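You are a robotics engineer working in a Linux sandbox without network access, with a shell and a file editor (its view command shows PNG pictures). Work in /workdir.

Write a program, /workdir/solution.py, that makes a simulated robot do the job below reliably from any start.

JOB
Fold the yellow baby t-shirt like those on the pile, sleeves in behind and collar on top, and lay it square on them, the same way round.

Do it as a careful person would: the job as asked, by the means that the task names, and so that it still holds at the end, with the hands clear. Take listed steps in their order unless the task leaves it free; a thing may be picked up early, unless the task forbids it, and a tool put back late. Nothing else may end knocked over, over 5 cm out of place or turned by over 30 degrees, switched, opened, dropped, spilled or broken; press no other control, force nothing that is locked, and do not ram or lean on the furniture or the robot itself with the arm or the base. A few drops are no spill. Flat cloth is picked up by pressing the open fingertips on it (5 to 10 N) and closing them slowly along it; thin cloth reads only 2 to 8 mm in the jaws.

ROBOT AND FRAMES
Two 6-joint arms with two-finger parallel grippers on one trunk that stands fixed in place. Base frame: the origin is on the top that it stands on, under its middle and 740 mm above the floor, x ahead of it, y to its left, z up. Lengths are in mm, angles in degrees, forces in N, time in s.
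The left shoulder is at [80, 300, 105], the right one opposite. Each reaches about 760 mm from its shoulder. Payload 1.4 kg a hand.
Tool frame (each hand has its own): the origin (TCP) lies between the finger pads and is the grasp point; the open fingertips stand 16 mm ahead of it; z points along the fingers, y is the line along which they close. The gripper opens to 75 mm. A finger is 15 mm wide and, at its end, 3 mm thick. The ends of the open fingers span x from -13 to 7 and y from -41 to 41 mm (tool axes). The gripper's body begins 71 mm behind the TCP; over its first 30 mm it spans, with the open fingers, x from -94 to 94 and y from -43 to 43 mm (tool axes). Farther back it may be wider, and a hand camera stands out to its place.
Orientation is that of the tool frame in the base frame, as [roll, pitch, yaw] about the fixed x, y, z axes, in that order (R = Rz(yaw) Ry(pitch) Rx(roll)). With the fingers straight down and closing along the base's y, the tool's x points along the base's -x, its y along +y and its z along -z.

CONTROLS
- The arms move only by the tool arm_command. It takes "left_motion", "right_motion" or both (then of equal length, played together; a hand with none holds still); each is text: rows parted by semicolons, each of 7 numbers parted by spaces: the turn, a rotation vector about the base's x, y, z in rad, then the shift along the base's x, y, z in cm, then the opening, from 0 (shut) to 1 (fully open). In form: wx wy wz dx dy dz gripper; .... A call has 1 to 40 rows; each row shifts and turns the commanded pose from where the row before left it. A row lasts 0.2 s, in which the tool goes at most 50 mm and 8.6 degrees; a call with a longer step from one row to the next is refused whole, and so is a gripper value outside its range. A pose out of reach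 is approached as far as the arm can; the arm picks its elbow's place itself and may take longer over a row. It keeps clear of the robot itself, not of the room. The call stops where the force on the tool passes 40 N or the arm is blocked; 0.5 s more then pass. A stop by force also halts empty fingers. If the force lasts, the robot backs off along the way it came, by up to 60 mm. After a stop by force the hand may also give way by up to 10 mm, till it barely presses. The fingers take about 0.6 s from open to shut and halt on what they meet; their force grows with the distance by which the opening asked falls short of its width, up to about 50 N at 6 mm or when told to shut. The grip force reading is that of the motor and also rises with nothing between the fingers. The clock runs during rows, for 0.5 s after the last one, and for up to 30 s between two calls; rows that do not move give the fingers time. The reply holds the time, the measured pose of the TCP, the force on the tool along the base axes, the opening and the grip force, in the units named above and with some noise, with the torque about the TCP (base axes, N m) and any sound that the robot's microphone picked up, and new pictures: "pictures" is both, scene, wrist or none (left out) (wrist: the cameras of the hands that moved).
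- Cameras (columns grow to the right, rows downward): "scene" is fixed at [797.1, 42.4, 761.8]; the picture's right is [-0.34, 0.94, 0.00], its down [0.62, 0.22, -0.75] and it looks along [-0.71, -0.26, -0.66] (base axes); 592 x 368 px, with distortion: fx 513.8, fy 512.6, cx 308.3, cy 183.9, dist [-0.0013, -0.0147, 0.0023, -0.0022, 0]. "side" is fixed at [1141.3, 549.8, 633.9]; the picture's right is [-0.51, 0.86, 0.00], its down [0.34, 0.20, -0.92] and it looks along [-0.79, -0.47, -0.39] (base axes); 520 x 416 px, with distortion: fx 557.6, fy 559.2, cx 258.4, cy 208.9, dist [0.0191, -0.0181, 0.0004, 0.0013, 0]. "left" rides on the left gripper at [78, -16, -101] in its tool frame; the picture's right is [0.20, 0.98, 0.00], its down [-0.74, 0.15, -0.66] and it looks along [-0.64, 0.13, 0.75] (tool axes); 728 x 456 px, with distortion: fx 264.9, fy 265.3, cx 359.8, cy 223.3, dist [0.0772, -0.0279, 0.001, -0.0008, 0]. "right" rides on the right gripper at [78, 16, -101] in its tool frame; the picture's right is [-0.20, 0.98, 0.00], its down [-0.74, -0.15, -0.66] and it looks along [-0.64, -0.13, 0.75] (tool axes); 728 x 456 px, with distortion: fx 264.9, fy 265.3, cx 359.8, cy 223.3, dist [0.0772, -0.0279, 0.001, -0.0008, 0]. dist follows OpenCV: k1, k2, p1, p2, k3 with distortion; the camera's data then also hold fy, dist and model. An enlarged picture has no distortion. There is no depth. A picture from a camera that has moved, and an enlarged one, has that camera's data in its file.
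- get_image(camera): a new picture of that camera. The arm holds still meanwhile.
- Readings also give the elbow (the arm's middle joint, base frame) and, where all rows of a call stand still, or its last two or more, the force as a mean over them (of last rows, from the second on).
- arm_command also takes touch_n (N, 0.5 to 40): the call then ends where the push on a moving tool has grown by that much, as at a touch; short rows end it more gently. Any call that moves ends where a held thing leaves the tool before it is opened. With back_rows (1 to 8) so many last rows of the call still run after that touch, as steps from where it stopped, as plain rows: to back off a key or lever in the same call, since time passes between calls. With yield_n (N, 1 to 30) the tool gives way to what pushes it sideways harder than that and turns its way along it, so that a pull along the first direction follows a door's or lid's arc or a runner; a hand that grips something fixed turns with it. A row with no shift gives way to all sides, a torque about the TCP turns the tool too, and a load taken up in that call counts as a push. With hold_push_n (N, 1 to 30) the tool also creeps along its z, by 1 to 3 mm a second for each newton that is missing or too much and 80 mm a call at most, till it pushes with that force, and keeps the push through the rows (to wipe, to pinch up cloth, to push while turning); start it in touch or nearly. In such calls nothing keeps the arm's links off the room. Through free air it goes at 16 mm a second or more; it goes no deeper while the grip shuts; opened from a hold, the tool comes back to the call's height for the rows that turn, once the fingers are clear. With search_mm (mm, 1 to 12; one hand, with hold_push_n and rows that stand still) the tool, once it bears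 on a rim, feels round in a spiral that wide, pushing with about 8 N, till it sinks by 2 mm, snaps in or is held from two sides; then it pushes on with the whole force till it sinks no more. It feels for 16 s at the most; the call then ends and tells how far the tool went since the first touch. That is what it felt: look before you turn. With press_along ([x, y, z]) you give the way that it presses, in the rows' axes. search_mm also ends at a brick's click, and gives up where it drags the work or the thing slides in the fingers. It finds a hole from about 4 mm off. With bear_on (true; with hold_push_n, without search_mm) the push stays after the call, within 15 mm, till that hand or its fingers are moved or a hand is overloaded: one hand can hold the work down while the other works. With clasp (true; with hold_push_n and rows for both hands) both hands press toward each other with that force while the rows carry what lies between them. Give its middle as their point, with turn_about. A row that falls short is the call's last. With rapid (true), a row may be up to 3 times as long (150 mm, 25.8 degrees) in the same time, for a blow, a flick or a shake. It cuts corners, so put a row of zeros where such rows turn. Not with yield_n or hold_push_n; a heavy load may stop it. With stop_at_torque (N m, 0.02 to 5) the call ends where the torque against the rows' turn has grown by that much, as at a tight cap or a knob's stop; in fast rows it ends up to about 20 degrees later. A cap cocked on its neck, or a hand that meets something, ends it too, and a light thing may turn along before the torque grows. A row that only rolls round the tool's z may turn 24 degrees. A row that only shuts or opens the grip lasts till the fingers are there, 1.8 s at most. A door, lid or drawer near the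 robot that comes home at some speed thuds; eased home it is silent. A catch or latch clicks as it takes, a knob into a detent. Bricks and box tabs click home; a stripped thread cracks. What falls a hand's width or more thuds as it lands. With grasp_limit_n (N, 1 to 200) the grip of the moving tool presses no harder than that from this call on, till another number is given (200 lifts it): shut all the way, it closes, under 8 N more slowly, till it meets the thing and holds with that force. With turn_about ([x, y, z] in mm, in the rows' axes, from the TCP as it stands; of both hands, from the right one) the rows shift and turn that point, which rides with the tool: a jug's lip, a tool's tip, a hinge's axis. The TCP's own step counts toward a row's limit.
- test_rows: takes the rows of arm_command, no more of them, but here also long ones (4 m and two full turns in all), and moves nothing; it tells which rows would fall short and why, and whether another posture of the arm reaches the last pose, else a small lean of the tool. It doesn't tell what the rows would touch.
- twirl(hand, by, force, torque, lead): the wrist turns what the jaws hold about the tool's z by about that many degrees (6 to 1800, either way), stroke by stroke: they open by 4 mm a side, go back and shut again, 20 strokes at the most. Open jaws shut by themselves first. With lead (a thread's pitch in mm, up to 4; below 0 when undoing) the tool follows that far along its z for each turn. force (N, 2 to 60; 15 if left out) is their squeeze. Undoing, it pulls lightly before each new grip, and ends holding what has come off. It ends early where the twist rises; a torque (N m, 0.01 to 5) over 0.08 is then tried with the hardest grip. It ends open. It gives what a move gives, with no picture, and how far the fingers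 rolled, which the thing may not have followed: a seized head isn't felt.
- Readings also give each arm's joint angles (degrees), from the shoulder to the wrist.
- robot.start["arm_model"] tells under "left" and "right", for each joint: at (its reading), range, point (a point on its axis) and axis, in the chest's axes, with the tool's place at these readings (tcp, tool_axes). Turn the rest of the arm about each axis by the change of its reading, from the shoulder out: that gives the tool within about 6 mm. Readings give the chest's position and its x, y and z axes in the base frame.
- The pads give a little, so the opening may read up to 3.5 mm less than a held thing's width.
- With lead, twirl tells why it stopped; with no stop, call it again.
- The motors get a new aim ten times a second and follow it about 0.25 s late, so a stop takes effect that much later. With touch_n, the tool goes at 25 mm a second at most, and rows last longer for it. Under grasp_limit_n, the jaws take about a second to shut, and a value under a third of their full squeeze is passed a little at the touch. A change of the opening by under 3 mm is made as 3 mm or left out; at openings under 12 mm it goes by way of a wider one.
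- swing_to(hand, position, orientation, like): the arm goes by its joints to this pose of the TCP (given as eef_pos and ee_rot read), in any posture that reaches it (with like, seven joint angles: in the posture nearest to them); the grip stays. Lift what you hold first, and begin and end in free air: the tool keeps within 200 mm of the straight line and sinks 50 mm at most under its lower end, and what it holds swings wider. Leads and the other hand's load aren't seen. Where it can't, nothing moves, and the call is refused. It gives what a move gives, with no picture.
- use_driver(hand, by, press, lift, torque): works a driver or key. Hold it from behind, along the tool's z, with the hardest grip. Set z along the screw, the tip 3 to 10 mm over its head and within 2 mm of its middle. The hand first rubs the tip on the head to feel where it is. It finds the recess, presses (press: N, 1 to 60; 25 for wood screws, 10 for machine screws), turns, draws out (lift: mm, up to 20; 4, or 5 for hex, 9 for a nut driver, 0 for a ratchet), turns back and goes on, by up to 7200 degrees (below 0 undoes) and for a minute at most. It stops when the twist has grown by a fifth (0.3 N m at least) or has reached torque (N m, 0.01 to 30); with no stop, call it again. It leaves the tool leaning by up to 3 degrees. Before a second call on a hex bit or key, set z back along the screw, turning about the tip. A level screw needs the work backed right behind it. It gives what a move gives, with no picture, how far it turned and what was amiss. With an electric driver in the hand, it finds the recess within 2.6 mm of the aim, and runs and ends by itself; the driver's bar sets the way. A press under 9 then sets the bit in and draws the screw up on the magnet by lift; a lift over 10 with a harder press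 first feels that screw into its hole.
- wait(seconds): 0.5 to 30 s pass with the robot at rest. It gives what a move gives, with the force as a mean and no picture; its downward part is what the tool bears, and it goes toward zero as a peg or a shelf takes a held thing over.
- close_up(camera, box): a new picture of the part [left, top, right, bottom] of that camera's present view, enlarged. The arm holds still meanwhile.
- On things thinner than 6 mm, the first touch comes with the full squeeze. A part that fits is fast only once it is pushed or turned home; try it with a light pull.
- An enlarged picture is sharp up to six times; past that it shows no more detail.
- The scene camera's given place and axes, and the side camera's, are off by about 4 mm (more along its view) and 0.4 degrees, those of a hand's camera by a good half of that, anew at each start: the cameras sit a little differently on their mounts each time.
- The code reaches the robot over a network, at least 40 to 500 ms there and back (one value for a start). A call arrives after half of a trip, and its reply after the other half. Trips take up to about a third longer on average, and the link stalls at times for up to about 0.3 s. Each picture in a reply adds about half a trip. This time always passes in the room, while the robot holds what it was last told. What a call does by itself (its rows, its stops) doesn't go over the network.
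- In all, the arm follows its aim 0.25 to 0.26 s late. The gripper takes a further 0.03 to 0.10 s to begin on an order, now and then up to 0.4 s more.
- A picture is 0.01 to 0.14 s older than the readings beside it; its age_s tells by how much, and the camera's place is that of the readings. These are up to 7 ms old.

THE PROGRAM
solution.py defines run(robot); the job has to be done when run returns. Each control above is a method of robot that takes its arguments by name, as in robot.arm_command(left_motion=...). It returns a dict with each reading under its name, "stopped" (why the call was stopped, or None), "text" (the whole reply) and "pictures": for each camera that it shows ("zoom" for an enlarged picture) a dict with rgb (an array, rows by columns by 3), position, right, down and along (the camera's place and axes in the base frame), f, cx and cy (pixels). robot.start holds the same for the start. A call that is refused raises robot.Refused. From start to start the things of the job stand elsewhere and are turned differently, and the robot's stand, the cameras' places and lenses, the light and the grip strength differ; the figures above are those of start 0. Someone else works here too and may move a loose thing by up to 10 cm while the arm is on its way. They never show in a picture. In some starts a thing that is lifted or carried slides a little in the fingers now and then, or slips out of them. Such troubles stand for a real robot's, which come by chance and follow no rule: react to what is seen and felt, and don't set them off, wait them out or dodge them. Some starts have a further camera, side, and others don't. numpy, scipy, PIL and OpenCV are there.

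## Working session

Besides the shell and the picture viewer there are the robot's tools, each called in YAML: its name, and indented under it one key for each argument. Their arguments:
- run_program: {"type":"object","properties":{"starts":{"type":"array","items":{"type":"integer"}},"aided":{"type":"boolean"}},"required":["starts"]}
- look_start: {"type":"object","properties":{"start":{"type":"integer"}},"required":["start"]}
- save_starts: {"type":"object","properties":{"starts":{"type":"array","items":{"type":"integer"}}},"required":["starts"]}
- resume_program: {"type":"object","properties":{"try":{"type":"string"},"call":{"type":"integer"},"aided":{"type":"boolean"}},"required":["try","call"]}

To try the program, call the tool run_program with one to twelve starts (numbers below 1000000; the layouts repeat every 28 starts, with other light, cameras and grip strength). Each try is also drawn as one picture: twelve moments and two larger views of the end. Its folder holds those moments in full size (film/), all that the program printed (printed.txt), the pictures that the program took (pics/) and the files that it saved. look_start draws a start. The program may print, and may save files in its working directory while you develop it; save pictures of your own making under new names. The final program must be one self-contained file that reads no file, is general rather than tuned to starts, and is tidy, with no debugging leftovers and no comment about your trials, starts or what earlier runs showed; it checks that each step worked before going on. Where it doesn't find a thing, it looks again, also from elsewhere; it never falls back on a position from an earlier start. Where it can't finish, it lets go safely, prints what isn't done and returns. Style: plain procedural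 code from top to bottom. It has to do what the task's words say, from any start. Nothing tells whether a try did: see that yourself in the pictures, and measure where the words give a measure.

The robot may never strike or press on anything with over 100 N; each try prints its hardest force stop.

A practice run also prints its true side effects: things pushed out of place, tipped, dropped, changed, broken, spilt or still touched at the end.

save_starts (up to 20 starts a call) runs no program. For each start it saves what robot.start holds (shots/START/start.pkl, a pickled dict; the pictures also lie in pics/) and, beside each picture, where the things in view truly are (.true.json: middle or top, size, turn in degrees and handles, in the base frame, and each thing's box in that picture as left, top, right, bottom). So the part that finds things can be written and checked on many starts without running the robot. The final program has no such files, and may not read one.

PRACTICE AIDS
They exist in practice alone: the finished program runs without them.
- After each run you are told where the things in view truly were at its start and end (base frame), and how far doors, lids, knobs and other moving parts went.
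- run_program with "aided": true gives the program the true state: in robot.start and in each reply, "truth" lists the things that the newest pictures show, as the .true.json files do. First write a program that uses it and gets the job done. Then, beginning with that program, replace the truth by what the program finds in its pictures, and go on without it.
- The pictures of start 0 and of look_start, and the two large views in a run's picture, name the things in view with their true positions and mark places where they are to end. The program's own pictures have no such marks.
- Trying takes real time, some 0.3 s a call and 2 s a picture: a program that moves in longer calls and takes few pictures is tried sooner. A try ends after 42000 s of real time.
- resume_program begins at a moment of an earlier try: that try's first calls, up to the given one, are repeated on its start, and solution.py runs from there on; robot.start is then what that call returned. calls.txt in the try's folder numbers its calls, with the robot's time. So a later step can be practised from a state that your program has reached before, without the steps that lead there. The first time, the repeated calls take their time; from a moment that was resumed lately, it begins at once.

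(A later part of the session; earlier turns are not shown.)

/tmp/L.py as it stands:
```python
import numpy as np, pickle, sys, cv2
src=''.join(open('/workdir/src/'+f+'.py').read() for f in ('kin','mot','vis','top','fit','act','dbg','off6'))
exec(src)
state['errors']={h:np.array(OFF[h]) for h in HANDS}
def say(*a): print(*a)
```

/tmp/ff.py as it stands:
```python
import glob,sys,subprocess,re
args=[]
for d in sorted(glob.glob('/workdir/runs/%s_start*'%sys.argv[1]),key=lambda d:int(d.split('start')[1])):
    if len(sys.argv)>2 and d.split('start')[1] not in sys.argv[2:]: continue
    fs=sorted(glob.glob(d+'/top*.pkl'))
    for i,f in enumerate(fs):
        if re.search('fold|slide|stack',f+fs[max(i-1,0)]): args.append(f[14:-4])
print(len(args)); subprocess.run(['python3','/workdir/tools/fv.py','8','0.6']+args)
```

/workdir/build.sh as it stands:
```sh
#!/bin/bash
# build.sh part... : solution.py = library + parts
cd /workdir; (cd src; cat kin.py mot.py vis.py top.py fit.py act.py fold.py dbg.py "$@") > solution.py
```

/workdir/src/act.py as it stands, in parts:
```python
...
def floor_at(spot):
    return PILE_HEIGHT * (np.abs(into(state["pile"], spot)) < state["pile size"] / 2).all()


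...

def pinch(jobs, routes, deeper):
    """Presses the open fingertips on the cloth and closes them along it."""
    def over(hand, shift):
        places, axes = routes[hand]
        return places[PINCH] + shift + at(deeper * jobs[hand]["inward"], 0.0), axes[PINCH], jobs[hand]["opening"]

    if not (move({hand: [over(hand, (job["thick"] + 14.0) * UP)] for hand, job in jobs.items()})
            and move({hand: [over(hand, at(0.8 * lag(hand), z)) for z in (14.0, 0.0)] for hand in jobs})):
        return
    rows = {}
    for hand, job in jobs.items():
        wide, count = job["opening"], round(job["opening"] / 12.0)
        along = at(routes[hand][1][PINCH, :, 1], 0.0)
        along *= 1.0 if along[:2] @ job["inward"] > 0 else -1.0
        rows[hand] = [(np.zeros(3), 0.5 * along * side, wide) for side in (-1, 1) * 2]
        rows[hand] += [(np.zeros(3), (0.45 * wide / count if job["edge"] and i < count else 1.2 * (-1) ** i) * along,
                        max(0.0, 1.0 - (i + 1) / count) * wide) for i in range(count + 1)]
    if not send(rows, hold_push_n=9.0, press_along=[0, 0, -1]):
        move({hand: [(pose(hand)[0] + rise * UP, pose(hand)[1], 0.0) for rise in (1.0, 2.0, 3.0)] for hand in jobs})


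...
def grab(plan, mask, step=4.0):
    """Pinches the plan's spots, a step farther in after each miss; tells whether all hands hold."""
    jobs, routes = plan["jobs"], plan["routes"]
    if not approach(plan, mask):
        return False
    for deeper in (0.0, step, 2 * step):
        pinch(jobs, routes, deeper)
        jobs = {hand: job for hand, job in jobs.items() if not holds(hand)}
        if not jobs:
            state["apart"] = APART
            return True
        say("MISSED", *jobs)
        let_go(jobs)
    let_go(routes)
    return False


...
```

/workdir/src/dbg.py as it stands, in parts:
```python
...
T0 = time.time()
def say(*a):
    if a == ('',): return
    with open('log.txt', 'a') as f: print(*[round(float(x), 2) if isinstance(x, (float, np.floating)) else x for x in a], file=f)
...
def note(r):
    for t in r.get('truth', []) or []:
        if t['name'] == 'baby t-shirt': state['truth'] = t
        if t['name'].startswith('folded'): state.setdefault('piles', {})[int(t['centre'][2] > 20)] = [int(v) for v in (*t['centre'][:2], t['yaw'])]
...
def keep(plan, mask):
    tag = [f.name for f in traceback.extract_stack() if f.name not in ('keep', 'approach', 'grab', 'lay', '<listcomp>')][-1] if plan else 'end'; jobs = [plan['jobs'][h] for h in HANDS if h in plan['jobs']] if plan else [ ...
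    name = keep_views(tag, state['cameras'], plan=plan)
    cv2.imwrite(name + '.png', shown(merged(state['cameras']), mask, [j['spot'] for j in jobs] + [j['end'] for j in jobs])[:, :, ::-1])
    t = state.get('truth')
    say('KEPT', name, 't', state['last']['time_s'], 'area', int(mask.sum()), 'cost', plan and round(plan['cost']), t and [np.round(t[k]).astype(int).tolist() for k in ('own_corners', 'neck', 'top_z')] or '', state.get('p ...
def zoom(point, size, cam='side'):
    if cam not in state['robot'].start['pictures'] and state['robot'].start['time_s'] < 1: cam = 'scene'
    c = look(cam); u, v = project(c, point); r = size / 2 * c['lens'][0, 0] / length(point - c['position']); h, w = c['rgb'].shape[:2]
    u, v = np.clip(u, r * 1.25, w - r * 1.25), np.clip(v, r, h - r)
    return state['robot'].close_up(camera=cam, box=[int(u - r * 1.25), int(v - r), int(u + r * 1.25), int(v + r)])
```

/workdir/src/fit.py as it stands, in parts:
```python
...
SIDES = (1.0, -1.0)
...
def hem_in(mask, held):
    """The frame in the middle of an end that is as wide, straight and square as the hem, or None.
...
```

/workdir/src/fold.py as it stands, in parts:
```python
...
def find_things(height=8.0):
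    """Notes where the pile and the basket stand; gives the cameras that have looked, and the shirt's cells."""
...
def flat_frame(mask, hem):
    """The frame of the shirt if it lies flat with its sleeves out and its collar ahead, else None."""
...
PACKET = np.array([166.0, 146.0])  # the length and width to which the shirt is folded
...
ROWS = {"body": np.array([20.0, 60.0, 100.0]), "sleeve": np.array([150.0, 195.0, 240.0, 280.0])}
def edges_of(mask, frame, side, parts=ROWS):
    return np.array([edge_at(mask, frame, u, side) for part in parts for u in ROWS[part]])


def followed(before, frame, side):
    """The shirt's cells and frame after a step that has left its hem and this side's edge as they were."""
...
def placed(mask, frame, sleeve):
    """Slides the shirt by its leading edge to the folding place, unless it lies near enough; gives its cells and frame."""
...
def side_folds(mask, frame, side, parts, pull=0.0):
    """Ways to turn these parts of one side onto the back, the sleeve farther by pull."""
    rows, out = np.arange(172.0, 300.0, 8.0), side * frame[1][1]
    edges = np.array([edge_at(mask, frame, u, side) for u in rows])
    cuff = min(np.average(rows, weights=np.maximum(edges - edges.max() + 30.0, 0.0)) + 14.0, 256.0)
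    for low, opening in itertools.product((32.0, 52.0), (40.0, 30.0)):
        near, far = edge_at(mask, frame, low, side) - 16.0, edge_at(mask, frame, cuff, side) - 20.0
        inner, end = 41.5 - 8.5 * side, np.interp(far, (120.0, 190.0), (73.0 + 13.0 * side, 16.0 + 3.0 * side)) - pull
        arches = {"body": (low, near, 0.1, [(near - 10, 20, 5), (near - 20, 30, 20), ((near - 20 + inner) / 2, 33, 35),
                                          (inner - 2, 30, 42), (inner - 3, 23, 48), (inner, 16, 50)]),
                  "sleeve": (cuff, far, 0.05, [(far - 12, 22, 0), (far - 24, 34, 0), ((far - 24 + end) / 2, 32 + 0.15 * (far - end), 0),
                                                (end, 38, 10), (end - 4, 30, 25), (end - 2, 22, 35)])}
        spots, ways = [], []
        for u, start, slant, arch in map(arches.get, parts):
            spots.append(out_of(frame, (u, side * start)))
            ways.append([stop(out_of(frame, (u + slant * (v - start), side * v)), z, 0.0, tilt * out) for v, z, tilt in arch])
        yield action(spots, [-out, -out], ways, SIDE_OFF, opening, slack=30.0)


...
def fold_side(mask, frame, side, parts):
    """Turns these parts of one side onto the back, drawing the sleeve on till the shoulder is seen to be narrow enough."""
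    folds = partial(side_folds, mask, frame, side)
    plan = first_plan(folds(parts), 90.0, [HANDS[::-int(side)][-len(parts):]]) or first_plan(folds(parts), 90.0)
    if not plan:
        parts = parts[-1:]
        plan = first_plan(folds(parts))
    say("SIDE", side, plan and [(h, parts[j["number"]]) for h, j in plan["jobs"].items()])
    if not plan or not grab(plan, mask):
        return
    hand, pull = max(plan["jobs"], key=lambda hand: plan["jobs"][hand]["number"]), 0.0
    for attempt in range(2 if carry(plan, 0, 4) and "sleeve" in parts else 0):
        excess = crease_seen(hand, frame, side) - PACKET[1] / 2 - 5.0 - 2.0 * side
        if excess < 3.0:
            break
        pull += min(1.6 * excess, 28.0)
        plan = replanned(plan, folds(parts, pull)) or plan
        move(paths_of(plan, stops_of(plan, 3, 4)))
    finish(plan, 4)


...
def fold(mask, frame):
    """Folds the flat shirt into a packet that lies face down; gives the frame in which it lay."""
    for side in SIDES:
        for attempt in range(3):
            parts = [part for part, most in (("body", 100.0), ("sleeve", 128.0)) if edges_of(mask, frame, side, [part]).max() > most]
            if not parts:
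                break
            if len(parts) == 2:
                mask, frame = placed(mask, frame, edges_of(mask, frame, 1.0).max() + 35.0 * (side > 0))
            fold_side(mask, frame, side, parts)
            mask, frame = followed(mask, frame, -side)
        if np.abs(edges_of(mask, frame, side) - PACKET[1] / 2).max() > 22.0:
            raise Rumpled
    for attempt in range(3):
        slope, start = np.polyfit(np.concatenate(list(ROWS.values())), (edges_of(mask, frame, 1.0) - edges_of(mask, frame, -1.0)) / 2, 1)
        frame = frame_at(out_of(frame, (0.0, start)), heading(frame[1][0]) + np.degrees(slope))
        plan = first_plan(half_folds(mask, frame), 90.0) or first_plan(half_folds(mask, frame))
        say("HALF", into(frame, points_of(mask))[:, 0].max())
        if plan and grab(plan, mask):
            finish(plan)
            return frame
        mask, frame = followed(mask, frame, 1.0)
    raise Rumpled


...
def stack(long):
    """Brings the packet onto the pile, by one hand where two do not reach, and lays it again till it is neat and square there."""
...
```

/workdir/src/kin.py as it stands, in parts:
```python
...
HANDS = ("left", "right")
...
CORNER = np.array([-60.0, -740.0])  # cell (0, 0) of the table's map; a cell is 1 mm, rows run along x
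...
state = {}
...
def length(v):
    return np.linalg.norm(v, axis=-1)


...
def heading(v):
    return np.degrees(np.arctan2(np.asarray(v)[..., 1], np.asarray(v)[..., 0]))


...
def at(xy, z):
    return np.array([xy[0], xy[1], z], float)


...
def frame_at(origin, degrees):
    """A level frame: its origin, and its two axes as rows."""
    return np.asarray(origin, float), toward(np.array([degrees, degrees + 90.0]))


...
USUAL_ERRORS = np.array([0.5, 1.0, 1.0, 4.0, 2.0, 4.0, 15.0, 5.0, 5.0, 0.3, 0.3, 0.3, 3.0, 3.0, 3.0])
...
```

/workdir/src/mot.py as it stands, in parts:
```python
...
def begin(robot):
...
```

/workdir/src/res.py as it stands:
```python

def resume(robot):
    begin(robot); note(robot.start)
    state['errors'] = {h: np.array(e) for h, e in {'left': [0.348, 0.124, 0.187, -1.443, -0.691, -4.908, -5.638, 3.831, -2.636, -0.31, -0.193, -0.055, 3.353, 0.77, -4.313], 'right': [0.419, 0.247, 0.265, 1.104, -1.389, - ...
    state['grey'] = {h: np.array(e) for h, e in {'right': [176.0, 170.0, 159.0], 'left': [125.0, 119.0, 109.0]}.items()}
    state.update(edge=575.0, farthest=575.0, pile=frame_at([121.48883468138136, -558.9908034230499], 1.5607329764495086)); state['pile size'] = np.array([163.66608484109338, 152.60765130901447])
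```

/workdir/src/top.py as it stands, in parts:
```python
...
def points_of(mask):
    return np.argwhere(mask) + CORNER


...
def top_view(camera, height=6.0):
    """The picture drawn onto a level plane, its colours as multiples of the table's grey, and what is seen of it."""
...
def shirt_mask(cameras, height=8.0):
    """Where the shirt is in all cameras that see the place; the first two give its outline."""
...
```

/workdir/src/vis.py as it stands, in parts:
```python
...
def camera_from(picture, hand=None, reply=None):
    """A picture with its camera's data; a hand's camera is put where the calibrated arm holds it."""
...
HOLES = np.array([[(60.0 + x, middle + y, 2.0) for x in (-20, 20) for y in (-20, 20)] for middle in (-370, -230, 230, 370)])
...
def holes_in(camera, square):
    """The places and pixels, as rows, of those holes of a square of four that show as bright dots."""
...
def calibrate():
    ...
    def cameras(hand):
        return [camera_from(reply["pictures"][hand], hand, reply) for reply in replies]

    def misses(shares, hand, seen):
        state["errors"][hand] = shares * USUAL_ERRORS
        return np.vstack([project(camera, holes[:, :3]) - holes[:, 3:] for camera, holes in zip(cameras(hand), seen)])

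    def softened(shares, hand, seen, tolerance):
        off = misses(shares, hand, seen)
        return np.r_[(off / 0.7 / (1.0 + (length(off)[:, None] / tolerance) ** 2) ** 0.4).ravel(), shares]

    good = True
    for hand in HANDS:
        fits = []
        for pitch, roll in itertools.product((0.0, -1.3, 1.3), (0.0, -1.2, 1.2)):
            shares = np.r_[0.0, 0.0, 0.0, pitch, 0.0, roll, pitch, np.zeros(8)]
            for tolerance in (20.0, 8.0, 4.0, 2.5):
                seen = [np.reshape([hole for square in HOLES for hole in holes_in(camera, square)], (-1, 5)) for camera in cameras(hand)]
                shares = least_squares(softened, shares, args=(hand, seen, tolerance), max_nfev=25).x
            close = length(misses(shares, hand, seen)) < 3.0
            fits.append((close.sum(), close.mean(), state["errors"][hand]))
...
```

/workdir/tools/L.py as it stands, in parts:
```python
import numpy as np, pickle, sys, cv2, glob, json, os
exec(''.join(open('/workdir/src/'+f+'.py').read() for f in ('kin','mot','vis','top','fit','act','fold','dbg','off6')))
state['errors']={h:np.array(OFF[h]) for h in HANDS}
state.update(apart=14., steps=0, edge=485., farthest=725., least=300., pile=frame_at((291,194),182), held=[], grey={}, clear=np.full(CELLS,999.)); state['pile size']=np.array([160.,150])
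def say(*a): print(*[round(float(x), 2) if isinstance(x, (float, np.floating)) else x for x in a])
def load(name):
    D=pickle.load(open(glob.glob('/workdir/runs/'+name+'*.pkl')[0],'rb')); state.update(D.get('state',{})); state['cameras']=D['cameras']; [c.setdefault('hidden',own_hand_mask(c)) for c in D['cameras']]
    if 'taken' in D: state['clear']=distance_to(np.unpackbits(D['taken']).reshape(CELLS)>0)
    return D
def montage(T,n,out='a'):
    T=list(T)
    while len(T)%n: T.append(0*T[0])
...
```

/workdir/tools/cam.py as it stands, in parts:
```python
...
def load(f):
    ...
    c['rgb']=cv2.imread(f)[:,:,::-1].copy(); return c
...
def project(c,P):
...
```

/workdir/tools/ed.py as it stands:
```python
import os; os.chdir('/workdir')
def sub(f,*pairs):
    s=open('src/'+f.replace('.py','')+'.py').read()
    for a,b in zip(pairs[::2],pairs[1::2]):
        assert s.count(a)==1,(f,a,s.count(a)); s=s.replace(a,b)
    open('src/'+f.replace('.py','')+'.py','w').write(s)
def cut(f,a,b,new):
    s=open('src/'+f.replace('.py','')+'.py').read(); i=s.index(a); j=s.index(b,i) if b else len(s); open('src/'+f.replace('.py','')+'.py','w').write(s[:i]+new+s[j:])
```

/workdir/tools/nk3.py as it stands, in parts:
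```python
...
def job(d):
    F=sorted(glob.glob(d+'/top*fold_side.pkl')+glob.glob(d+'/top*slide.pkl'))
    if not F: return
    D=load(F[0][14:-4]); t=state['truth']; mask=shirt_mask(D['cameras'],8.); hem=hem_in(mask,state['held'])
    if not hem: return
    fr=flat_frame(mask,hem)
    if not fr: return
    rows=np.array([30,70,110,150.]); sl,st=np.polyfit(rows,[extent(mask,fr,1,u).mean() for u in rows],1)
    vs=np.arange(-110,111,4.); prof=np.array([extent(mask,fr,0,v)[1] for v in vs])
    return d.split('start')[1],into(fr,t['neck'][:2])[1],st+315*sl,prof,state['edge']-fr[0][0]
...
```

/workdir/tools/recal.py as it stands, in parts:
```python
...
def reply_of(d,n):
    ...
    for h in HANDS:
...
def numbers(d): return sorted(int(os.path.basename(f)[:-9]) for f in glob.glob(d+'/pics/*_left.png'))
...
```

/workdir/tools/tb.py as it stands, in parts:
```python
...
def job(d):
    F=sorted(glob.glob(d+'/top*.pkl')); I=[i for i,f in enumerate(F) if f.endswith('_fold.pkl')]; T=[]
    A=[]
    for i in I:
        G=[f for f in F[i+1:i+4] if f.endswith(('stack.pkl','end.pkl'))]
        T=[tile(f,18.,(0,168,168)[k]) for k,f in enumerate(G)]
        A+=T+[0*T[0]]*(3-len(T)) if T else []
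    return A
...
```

View /workdir/view/a.png

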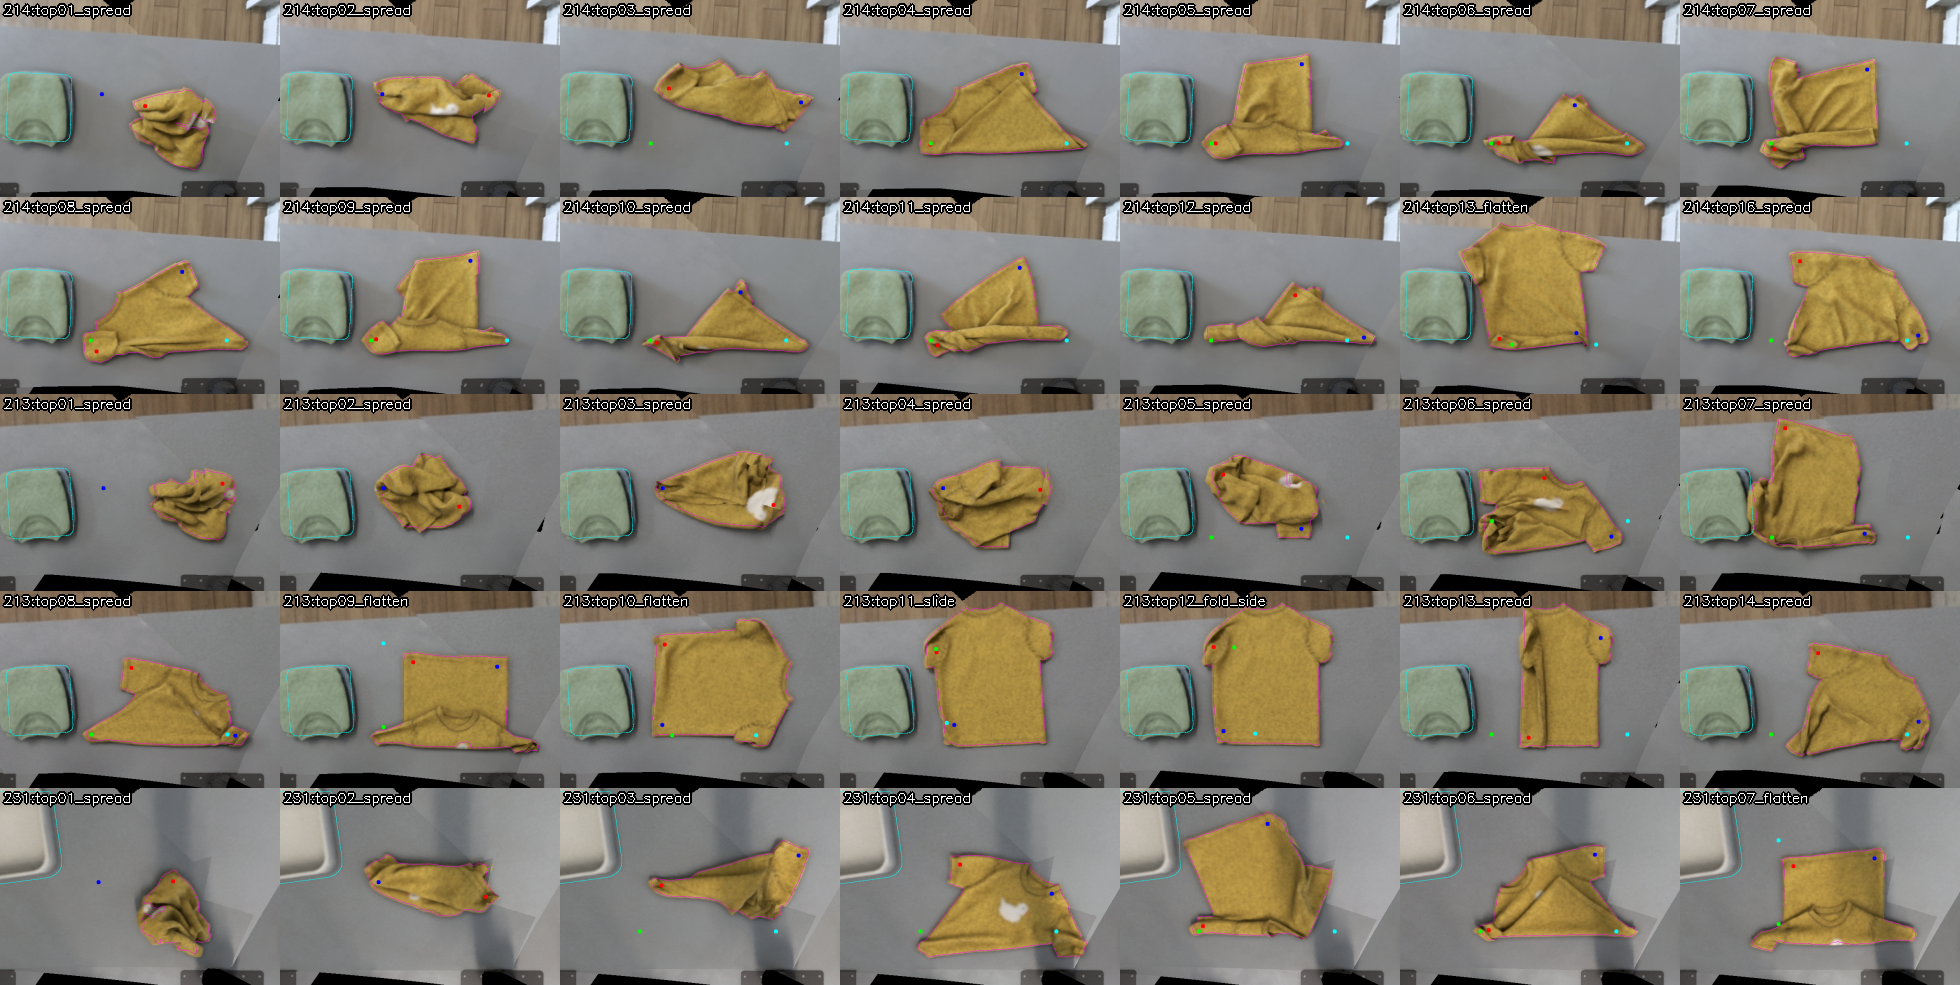

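```bash
cd /workdir; cat tools/recal.py; grep -h calibrated runs/0{69,70,71,72}*/log.txt | awk '{print $2, $3, $4}' | sed 's/\[//; s/[],].*//' | sort | uniq -c | tr '\n' ';'; grep -B4 -m2 "MISSED" runs/072_start238/log.txt | cut -c1-200; ls runs/072_start238/pics | head -30 | tr '\n' ' '
```

```text
# replays the calibration of runs from their saved pictures
exec(open('/workdir/tools/L.py').read())
import multiprocessing as mp
S=pickle.load(open('/workdir/shots/0/start.pkl','rb'))
def reply_of(d,n):
    r=dict(pictures={})
    for h in HANDS:
        j=json.load(open('%s/pics/%03d_%s.json'%(d,n,h))); j['rgb']=cv2.imread('%s/pics/%03d_%s.png'%(d,n,h))[:,:,::-1].copy()
        p0,R0=reading(h,S); c0=S['pictures'][h]; A0=camera_from(c0)['axes']; A=camera_from(j)['axes']
        T=A.T@A0; r[h+'_eef_pos']=np.array(j['position'])-T@(c0['position']-p0); r[h+'_ee_rot']=Rotation.from_matrix(T@R0).as_euler('xyz',degrees=True); r[h+'_width']=0.0; r['pictures'][h]=j
    return r
def numbers(d): return sorted(int(os.path.basename(f)[:-9]) for f in glob.glob(d+'/pics/*_left.png'))
def job(d):
    global views_from, say
    N=iter(numbers(d)[1:]); out=[]
    def views_from(g): state['last']=reply_of(d,next(N))
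    say=lambda *a: out.append(' '.join(str(round(x,2) if isinstance(x,float) else x) for x in a[2:5 if os.environ.get('V') else 4]))
    state['errors']={h:np.zeros(15) for h in HANDS}
    ok=calibrate(); new={h:e.copy() for h,e in state['errors'].items()}
    F=sorted(glob.glob(d+'/top*fold_side.pkl'))[:1] or sorted(glob.glob(d+'/top*hem.pkl'))[2:3]
    if F:
        D=load(F[0][14:-4]); n=[n for n in numbers(d)[12:] if (cv2.imread('%s/pics/%03d_left.png'%(d,n))[:,:,::-1]==D['cameras'][1]['rgb']).all()][0]
        for E in (state['errors'],new):
            state['errors']=E; M=[]
            for c in cameras_in(reply_of(d,n)): c['hidden']=own_hand_mask(c); M.append(largest(cloth_in(c,4.0)[0]))
            fr=frame_at(points_of(M[0]).mean(0),0); e=lambda m:np.r_[extent(m,fr,0,0)[0],extent(m,fr,1,-110),extent(m,fr,1,0)]
            out[-1]+=' %s'%(e(M[0])-e(M[1]))
    return d[14:],ok,[' '.join(out)]
if __name__=='__main__':
    for d,ok,out in mp.Pool(2).map(job,sorted(sum((glob.glob('/workdir/runs/'+a) for a in sys.argv[1:]),[]))):
        for o in out: print(d,ok,o)
      1 left 34;      1 left 42;      1 left 45;      1 left 48;      3 left 49;      2 left 52;      1 left 53;      2 left 55;      3 left 56;      1 left 57;      3 left 58;      5 left 59;      1 left 60;      7 left 61;      3 left 62;      5 left 63;      2 left 64;      3 left 65;      3 left 66;      1 right 35;      1 right 45;      3 right 46;      1 right 47;      1 right 48;      1 right 50;      1 right 51;      4 right 52;      2 right 53;      9 right 54;      2 right 55;      3 right 56;      5 right 57;      6 right 58;      1 right 59;      2 right 60;      1 right 61;      2 right 62;      2 right 63;  gone [-3  0] 421 421
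  t161.0 real608 n2 l [342  18  49] lag[ 1 -1 -2] F[1 1 1] w44.3/0 | r [ 174 -227   48] lag[ 2  2 -2] F[0 2 0] w44.2/0  
  t162.0 real613 n2 l [342  18   7] lag[ 2 -1 -2] F[0 0 1] w44.3/0 | r [ 174 -227    7] lag[ 3  4 -3] F[-1  0  1] w44.2/0  
  t164.4 real642 n9 l [323  11 -14] lag[-1 -1 -5] F[ 3 -2  0] w0.0/41 | r [ 193 -227   -2] lag[ 4  9 -5] F[-3  3 14] w4.0/6 PUSH 
MISSED left
  t165.7 real658 n3 l [328   8  22] lag[-5  3 -3] F[ 0  0 -1] w44.3/0  
  t166.5 real668 n1 l [335   6  50] lag[-5  5 -3] F[ 0  0 -2] w44.3/0  
  t167.5 real683 n2 l [324  17  12] lag[ 2 -1 -7] F[0 0 1] w44.3/0  
  t169.9 real714 n9 l [305  10 -13] lag[ 0 -1 -5] F[ 2 -2  0] w0.0/38 PUSH 
MISSED left
000_left.json 000_left.png 000_right.json 000_right.png 000_scene.json 000_scene.png 000_side.json 000_side.png 001_left.json 001_left.png 001_right.json 001_right.png 002_left.json 002_left.png 002_right.json 002_right.png 003_left.json 003_left.png 003_right.json 003_right.png 005_left.json 005_left.png 005_right.json 005_right.png 006_left.json 006_left.png 006_right.json 006_right.png 007_left.json 007_left.png 
```

```bash
cd /workdir; cat > /tmp/t.py <<'E'
__name__='x'
exec(open('/workdir/tools/recal.py').read())
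T=[]
for r in ('072_start210','072_start238'):
    load('072_start210/top01'); d='/workdir/runs/'+r; N=numbers(d)[1:13]; cnt=[]
    for n in N:
        R=reply_of(d,n); c=camera_from(R['pictures']['left'],'left',R); H=[holes_in(c,s) for s in HOLES]; cnt.append(''.join(str(len(h)) for h in H))
        im=c['rgb'].copy()
        for p in project(c,HOLES.reshape(-1,3)): cv2.circle(im,tuple(np.round(p).astype(int).tolist()),6,(255,0,0),1)
        for h in sum(H,[]): cv2.circle(im,tuple(np.round(h[3:]).astype(int).tolist()),9,(0,255,0),1)
        if '238' in r: T.append(cv2.resize(im,None,fx=.66,fy=.66,interpolation=cv2.INTER_AREA))
    print(r,cnt)
montage(T,4)
E
python3 /tmp/t.py
```

```text
072_start210 ['0024', '0044', '0003', '0200', '0300', '0300', '0300', '0030', '0440', '0200', '0000', '0043']
072_start238 ['0024', '0044', '0003', '0200', '0300', '0300', '0300', '0030', '0440', '0200', '0000', '0033']
```

View /workdir/view/a.png

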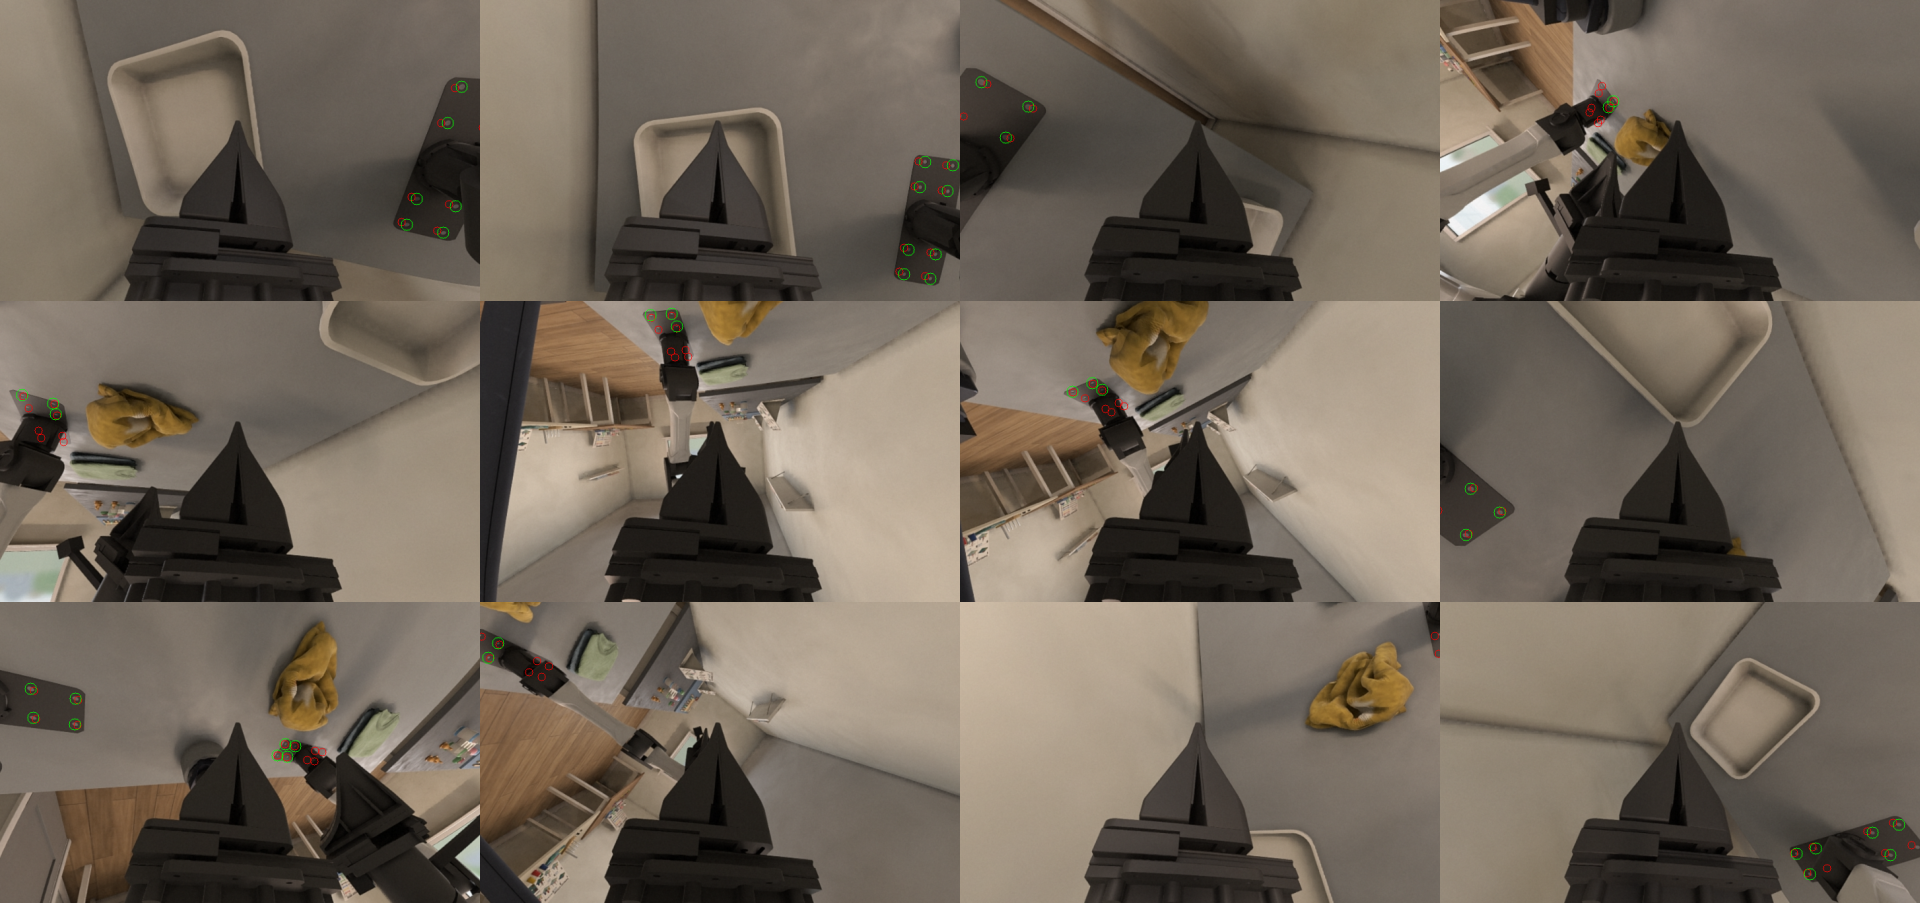

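```bash
cd /workdir; grep -H calibrated runs/0{69,70,71,72}*/log.txt | grep -E "\[[0-9]+, |\[4[0-5]\]" | cut -c6-220; cat > /tmp/e.py <<'E'
exec(open('/workdir/tools/ed.py').read())
cut('vis','    good = True\n',None,'''    good, dice = True, np.random.default_rng(0)
    for hand in HANDS:
        count, best = 0, 0.0 * USUAL_ERRORS
        for attempt in range(30):
            shares = best * (attempt % 2) + min(attempt, 1.0) * dice.normal(size=15) * np.r_[2.0, 2.0, 1.0, np.full(12, 1.0 - 0.7 * (attempt % 2))]
            for tolerance in (20.0, 8.0, 4.0, 2.5):
                state["errors"][hand] = shares * USUAL_ERRORS
                seen = [np.reshape([hole for square in HOLES for hole in holes_in(camera, square)], (-1, 5)) for camera in cameras(hand)]
                shares = least_squares(softened, shares, args=(hand, seen, tolerance), max_nfev=25).x
            close = length(misses(shares, hand, seen)) < 3.0
            if close.sum() - (~close).sum() > count:
                count, best = close.sum() - (~close).sum(), shares
            if count >= 52 - min(attempt, 10):
                break
        state["errors"][hand] = best * USUAL_ERRORS
        say("calibrated", hand, count, attempt, state["errors"][hand].round(1).tolist())
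        good &= count >= 28
    return good
''')
E
python3 /tmp/e.py; time V=1 python3 tools/recal.py 072_start238 072_start210
```

```text
069_start112/log.txt:calibrated right [35, 63] 1.0 [0.4, 0.9, -0.1, 4.7, -0.6, 2.1, 21.0, -2.9, -7.2, -0.2, -0.3, 0.0, -0.8, 0.5, -6.5]
070_start149/log.txt:calibrated right [45] 0.94 [0.1, 0.8, 0.4, -4.1, -0.4, 0.4, -14.0, -0.4, 1.1, 0.1, 0.1, -0.0, -2.2, 0.5, -1.1]
070_start163/log.txt:calibrated left [45] 1.0 [-0.3, 0.5, 1.3, -8.1, -0.2, 1.1, -26.9, 2.1, 6.4, -0.1, -0.2, 0.0, 1.2, -0.5, -7.1]
071_start168/log.txt:calibrated right [51, 51, 51, 51, 51, 51, 51, 51, 51] 0.81 [0.6, 0.5, 0.6, 4.3, -0.8, 2.0, 21.7, -2.6, -5.2, -0.3, -0.0, -0.0, -0.1, 1.4, -5.7]
072_start219/log.txt:calibrated left [42] 1.0 [-0.3, 0.7, 1.1, -8.0, -0.1, 1.0, -27.4, 2.4, 6.0, -0.2, -0.3, -0.0, 0.7, 0.5, -5.9]
072_start238/log.txt:calibrated left [34, 34, 34, 34, 34, 34, 34, 34, 34] 0.94 [-1.6, 2.7, 1.1, -5.7, 1.3, -0.3, -17.2, 1.5, 4.1, 0.4, -0.8, -0.0, -0.7, 2.2, 1.2]
072_start210 True 48 4 [-0.1, -0.6, 0.8, -4.6, 0.6, -0.2, -17.2, 1.8, 2.0, -0.2, 0.1, -0.0, 1.0, 0.3, -4.7] 46 6 [-0.3, 1.5, 0.8, -5.8, 0.9, 5.1, -19.1, -4.6, 4.7, -0.2, 0.1, -0.0, -2.6, 1.2, -0.5] [ 0. -2. -4. -3.  1.] [ 0. -2. -4. -3.  1.]
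072_start238 True 47 5 [-0.1, -0.5, 0.8, -4.9, 0.5, -0.1, -17.2, 2.3, 2.0, -0.0, -0.1, -0.0, -1.3, 1.0, -0.8] 46 6 [-0.3, 1.4, 0.8, -5.7, 0.9, 5.0, -18.8, -4.3, 3.7, -0.1, -0.2, 0.0, -0.1, -0.5, -2.5]
real	0m42.364s
user	1m10.788s
sys	0m5.989s
```

```bash
cd /workdir; (python3 tools/recal.py '071*' '072*' 069_start112 070_start149 070_start163 > /tmp/recal.txt 2>&1 &) ; cat > tools/st.py <<'E'
# the stages of each fold: flat, left fold, slid, strip, packet, flipped, on the pile
exec(open('/workdir/tools/L.py').read())
import multiprocessing as mp
K=float(os.environ.get('K',.72))
def tile(f,w):
    D=load(f[14:-4]); m=shirt_mask(D['cameras'],12.); mid=points_of(m).mean(0); z=15.
    if floor_at(mid): z=62.; m=shirt_mask(D['cameras'],z); mid=points_of(m).mean(0)
    c=min(D['cameras'],key=lambda c:length(c['position'][:2]-mid)+(m&~top_view(c,z)[1]).sum()/10)
    U,V=np.meshgrid(np.arange(178,-178,-1.),np.arange(w,-w,-1.),indexing='ij'); P=(np.stack([U,V],-1)+mid-CORNER).astype(np.float32)
    im=cv2.resize(cv2.remap(np.clip(top_view(c,z)[0]*140,0,255).astype(np.uint8),P[...,1],P[...,0],1),None,fx=K,fy=K,interpolation=cv2.INTER_AREA)
    cv2.putText(im,f.split('start')[1][:9].replace('top',''),(3,12),0,0.45,(255,0,0),1); return im
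def job(d):
    F=[f for f in sorted(glob.glob(d+'/top*.pkl')) if not f.endswith(('slide.pkl','pile.pkl'))]; R=[]
    for i,f in enumerate(F):
        if f.endswith('_fold.pkl'):
            T=[tile(g,w) if j<3 or not g.endswith('spread.pkl') else 0*tile(g,w) for j,(g,w) in enumerate(zip(F[i-2:i+3],(195,160,100,95,105)))]
            R.append(np.hstack(T))
    return R
T=sum(mp.Pool(2).map(job,sorted(sum((glob.glob('/workdir/runs/'+a) for a in sys.argv[1:]),[]))),[])
W=max(t.shape[1] for t in T); T=[np.pad(t,((0,0),(0,W-t.shape[1]),(0,0))) for t in T]
for j in range(0,len(T),10): montage(T[j:j+10],2,'abcd'[j//10])
E
python3 tools/st.py '072*'
```

```text
(no output)
```

View /workdir/view/a.png

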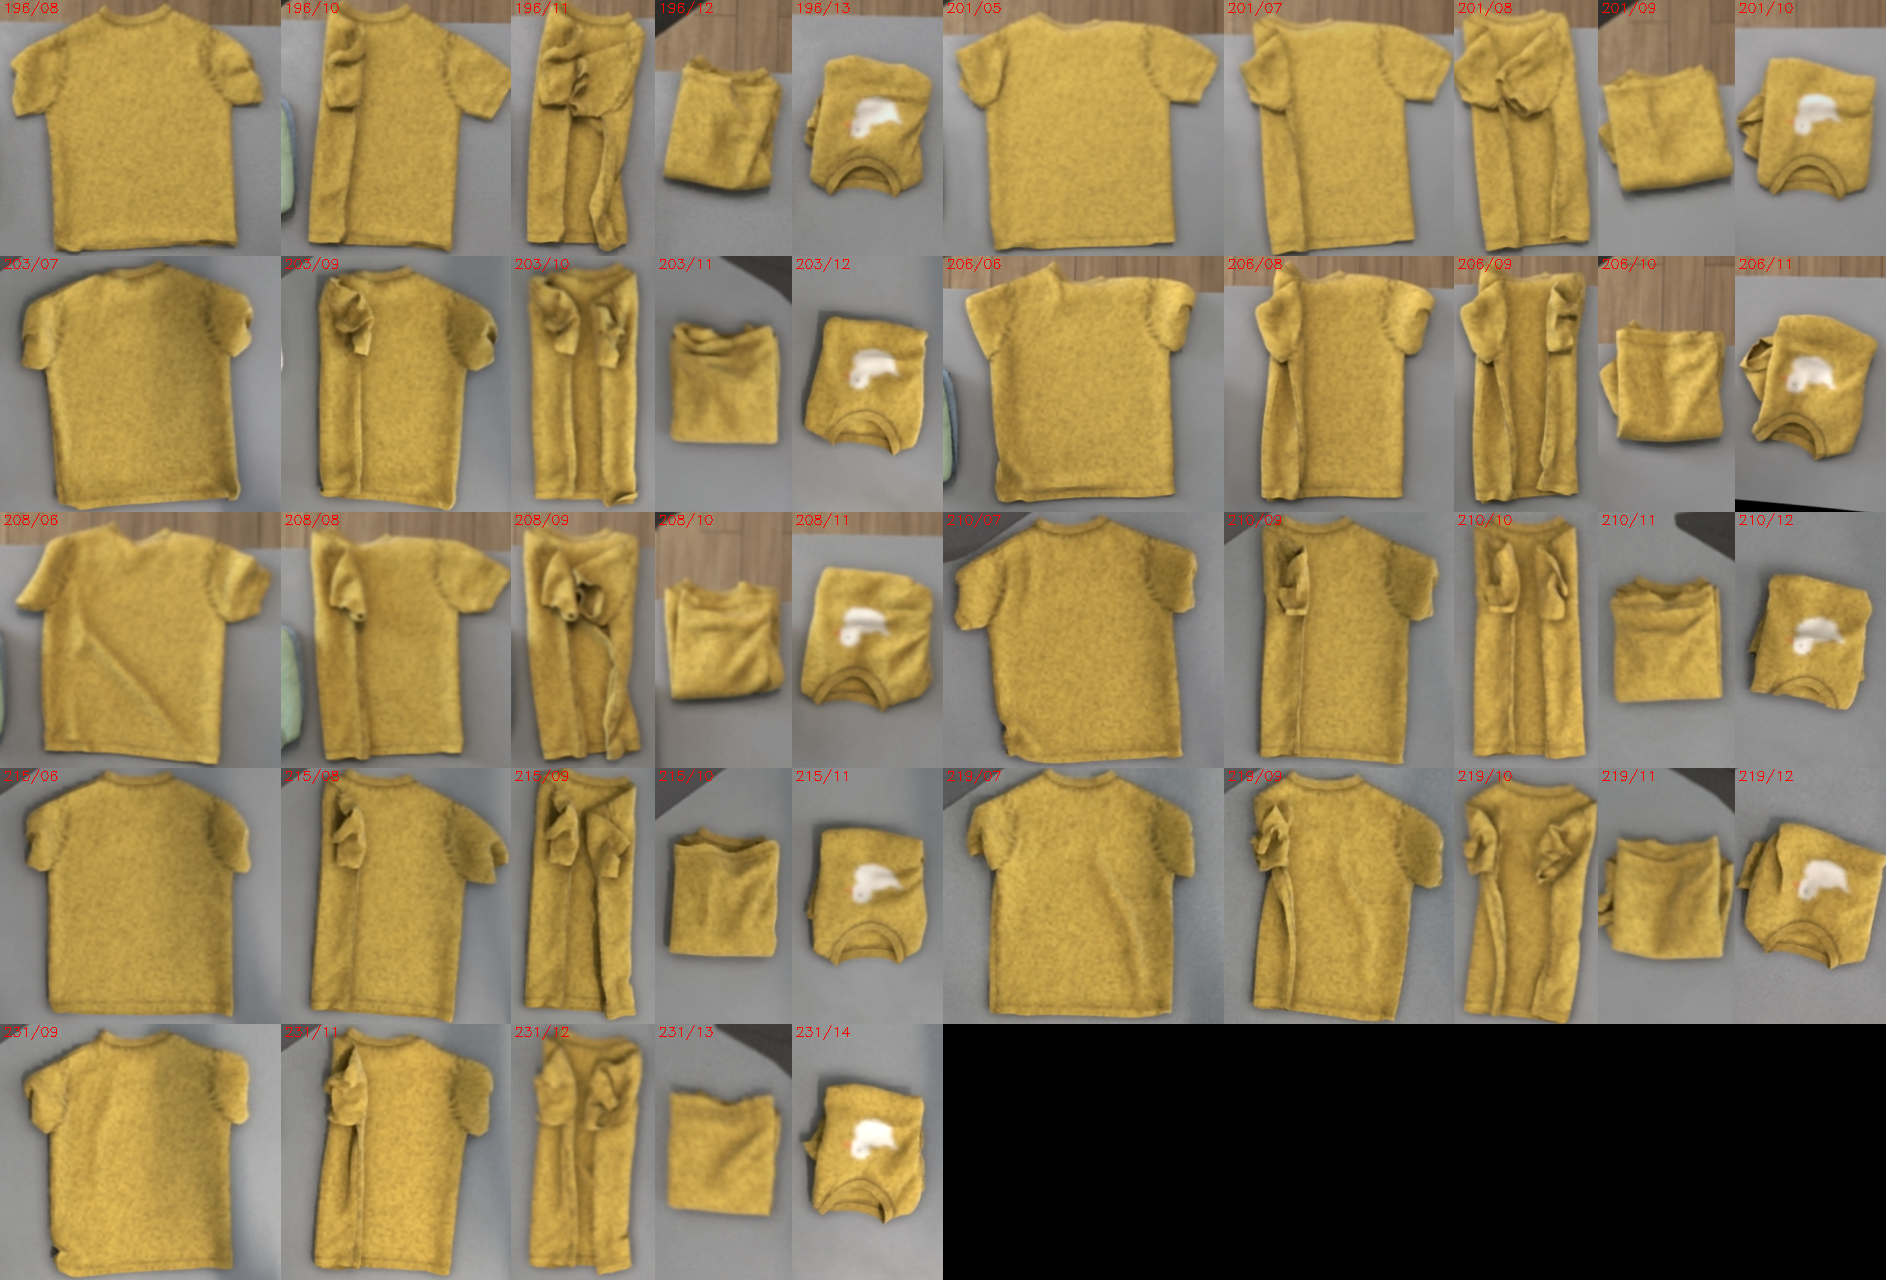

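```bash
cd /workdir; cat > tools/mkres.py <<'E'
# mkres.py RUN/topNN ... : writes src/res.py with the states of these moments, for resumed experiments
exec(open('/workdir/tools/L.py').read())
S={}
for a in sys.argv[1:]:
    D=load(a); s=D['state']; d='/workdir/runs/'+a.split('/')[0]
    S[float(D['time'])]=({h:e.round(3).tolist() for h,e in s['errors'].items()},{c['hand']:c['grey'].tolist() for c in D['cameras']},float(s['edge']),float(s['farthest']),s['pile'][0].tolist(),float(heading(s['pile'][1][0])),s['pile size'].tolist())
    print(a,[l.strip() for l in open(d+'/calls.txt') if l.split()[1:2]==['%.1f'%D['time']]])
open('/workdir/src/res.py','w').write('''
RESUMES = %r
def resume(robot):
    begin(robot); note(robot.start)
    errors, grey, edge, farthest, xy, way, size = RESUMES[min(RESUMES, key=lambda t: abs(t - robot.start['time_s']))]
    state['errors'] = {h: np.array(e) for h, e in errors.items()}
    state['grey'] = {h: np.array(e) for h, e in grey.items()}
    state.update(edge=edge, farthest=farthest, pile=frame_at(xy, way)); state['pile size'] = np.array(size)
'''%S)
E
python3 tools/mkres.py 072_start201/top05 072_start206/top06 072_start219/top07
cat > /tmp/e.py <<'E'
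exec(open('/workdir/tools/ed.py').read())
cut('fold','        inner, end = 41.5','        spots, ways = [], []\n        for u, start','''        inner, flap, end = 41.5 - 8.5 * side, far - PACKET[1] / 2, np.interp(far, (120.0, 190.0), (55.0, 3.0)) - pull
        arches = {"body": (low, near, 0.1, [(near - 10, 20, 5), (near - 20, 30, 20), ((near - 20 + inner) / 2, 33, 35),
                                          (inner - 2, 30, 42), (inner - 3, 23, 48), (inner, 16, 50)]),
                  "sleeve": (cuff, far, np.interp(far, (140.0, 180.0), (0.03, -0.05)),
                             [(far - 0.15 * flap, 8 + 0.4 * flap, 0), (far - 0.55 * flap, 8 + 0.68 * flap, 0),
                              (far - 1.15 * flap, 8 + 0.72 * flap, 10), (end, 38, 20), (end - 4, 30, 28), (end - 2, 22, 35)])}
''')
sub('fold','- PACKET[1] / 2 - 5.0 - 2.0 * side','- PACKET[1] / 2 - 4.0 - side')
sub('act','def pinch(jobs, routes, deeper):\n    """Presses the open fingertips on the cloth and closes them along it."""','def pinch(jobs, routes, deeper, longer):\n    """Presses the open fingertips on the cloth, so much deeper in and so many times as long, and closes them along it."""',
'(-1, 1) * 2]','(-1, 1) * 2 * longer]','    for deeper in (0.0, step, 2 * step):\n        pinch(jobs, routes, deeper)','    for attempt in range(3):\n        pinch(jobs, routes, attempt * step, 1 + attempt)')
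E
python3 /tmp/e.py
cat > src/e35.py <<'E'

def run(robot):
    resume(robot)
    cameras, mask = find_things(); frame = flat_frame(mask, hem_in(mask, []))
    with suppress(Rumpled):
        for side in SIDES:
            mask, frame = placed(mask, frame, edges_of(mask, frame, 1.0).max() + 35.0 * (side > 0))
            fold_side(mask, frame, side, list(ROWS))
            mask, frame = followed(mask, frame, -side)
        keep(None, mask); zoom(at(points_of(mask).mean(0), 15), 300)
    say("END", time.time() - T0)
E
./build.sh res.py e35.py; python3 -c "import solution"; time python3 tools/ff.py '072*'; cut -c1-120 /tmp/recal.txt
```

```text
072_start201/top05 ['53 177.1 s arm_command']
072_start206/top06 ['60 211.0 s arm_command']
072_start219/top07 ['71 233.4 s arm_command']
196 L 59>77/104; R 27>30/33; H 76>210 gap 84
201 L 27>28/44; R 37>38/45; H 44>44 gap 84
203 L 27>41/55; R 30>35/41; H 62>156 gap 84
206 L 18>26/36; R 70>70/37; H 39>47 gap 84
208 L 31>39/47; R 28>34/55; H 33>41 gap 84; L 26>26/31; R 56>106/174
210 L 21>25/49; R 25>26/37; H 66>94 gap 84
213 L 25>31/49
214 L 38>54/69
215 L 20>24/29; R 26>36/52; H 52>106 gap 84
219 L 23>29/42; R 34>36/65; H 68>97 gap 84
231 L 25>38/60; R 23>27/35; H 60>128 gap 84
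238 
real	4m35.851s
user	5m52.926s
sys	0m0.612s
```

resume_program:
  try: "072_start201"
  call: 53
  aided: true

```text
start 201: the program ran to its end; ended at 288 s after 40 calls; force stops 0; side effects: none; picture: runs/073_start201/film.png
truly, at the start (base frame, mm): baby t-shirt middle [190.0, -110.0, 28.0], its own corners (two of the hem, then the upper outer ends) [[212.0, -88.0, 1.0], [180.0, -67.0, 1.0], [134.0, -135.0, 1.0], [250.0, -30.0, 24.0]], the middle of its top edge [253.0, -161.0, 8.0], 25% lying open; folded baby t-shirt middle [239.0, 199.0, 30.0], turned 91.0 degrees; folded baby t-shirt middle [242.0, 196.0, 10.0], turned 89.0 degrees
truly, at the end (base frame, mm): baby t-shirt middle [309.0, -35.0, 9.0], its own corners (two of the hem, then the upper outer ends) [[138.0, -69.0, 16.0], [129.0, -28.0, 16.0], [396.0, 31.0, 27.0], [401.0, -21.0, 40.0]], the middle of its top edge [461.0, -32.0, -6.0], 48% lying open
```

resume_program:
  try: "072_start206"
  call: 60
  aided: true

```text
start 206: the program ran to its end; ended at 302 s after 31 calls; force stops 0; side effects: none; picture: runs/074_start206/film.png
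truly, at the start (base frame, mm): baby t-shirt middle [198.0, -125.0, 28.0], its own corners (two of the hem, then the upper outer ends) [[227.0, -113.0, 1.0], [205.0, -81.0, 1.0], [137.0, -127.0, 1.0], [284.0, -73.0, 24.0]], the middle of its top edge [238.0, -196.0, 8.0], 25% lying open; folded baby t-shirt middle [223.0, 217.0, 30.0], turned 90.0 degrees; folded baby t-shirt middle [226.0, 215.0, 10.0], turned 88.0 degrees
truly, at the end (base frame, mm): baby t-shirt middle [299.0, -40.0, 8.0], its own corners (two of the hem, then the upper outer ends) [[124.0, -68.0, 12.0], [120.0, -11.0, 17.0], [402.0, -23.0, 15.0], [377.0, -91.0, 28.0]], the middle of its top edge [435.0, -31.0, -16.0], 48% lying open
```

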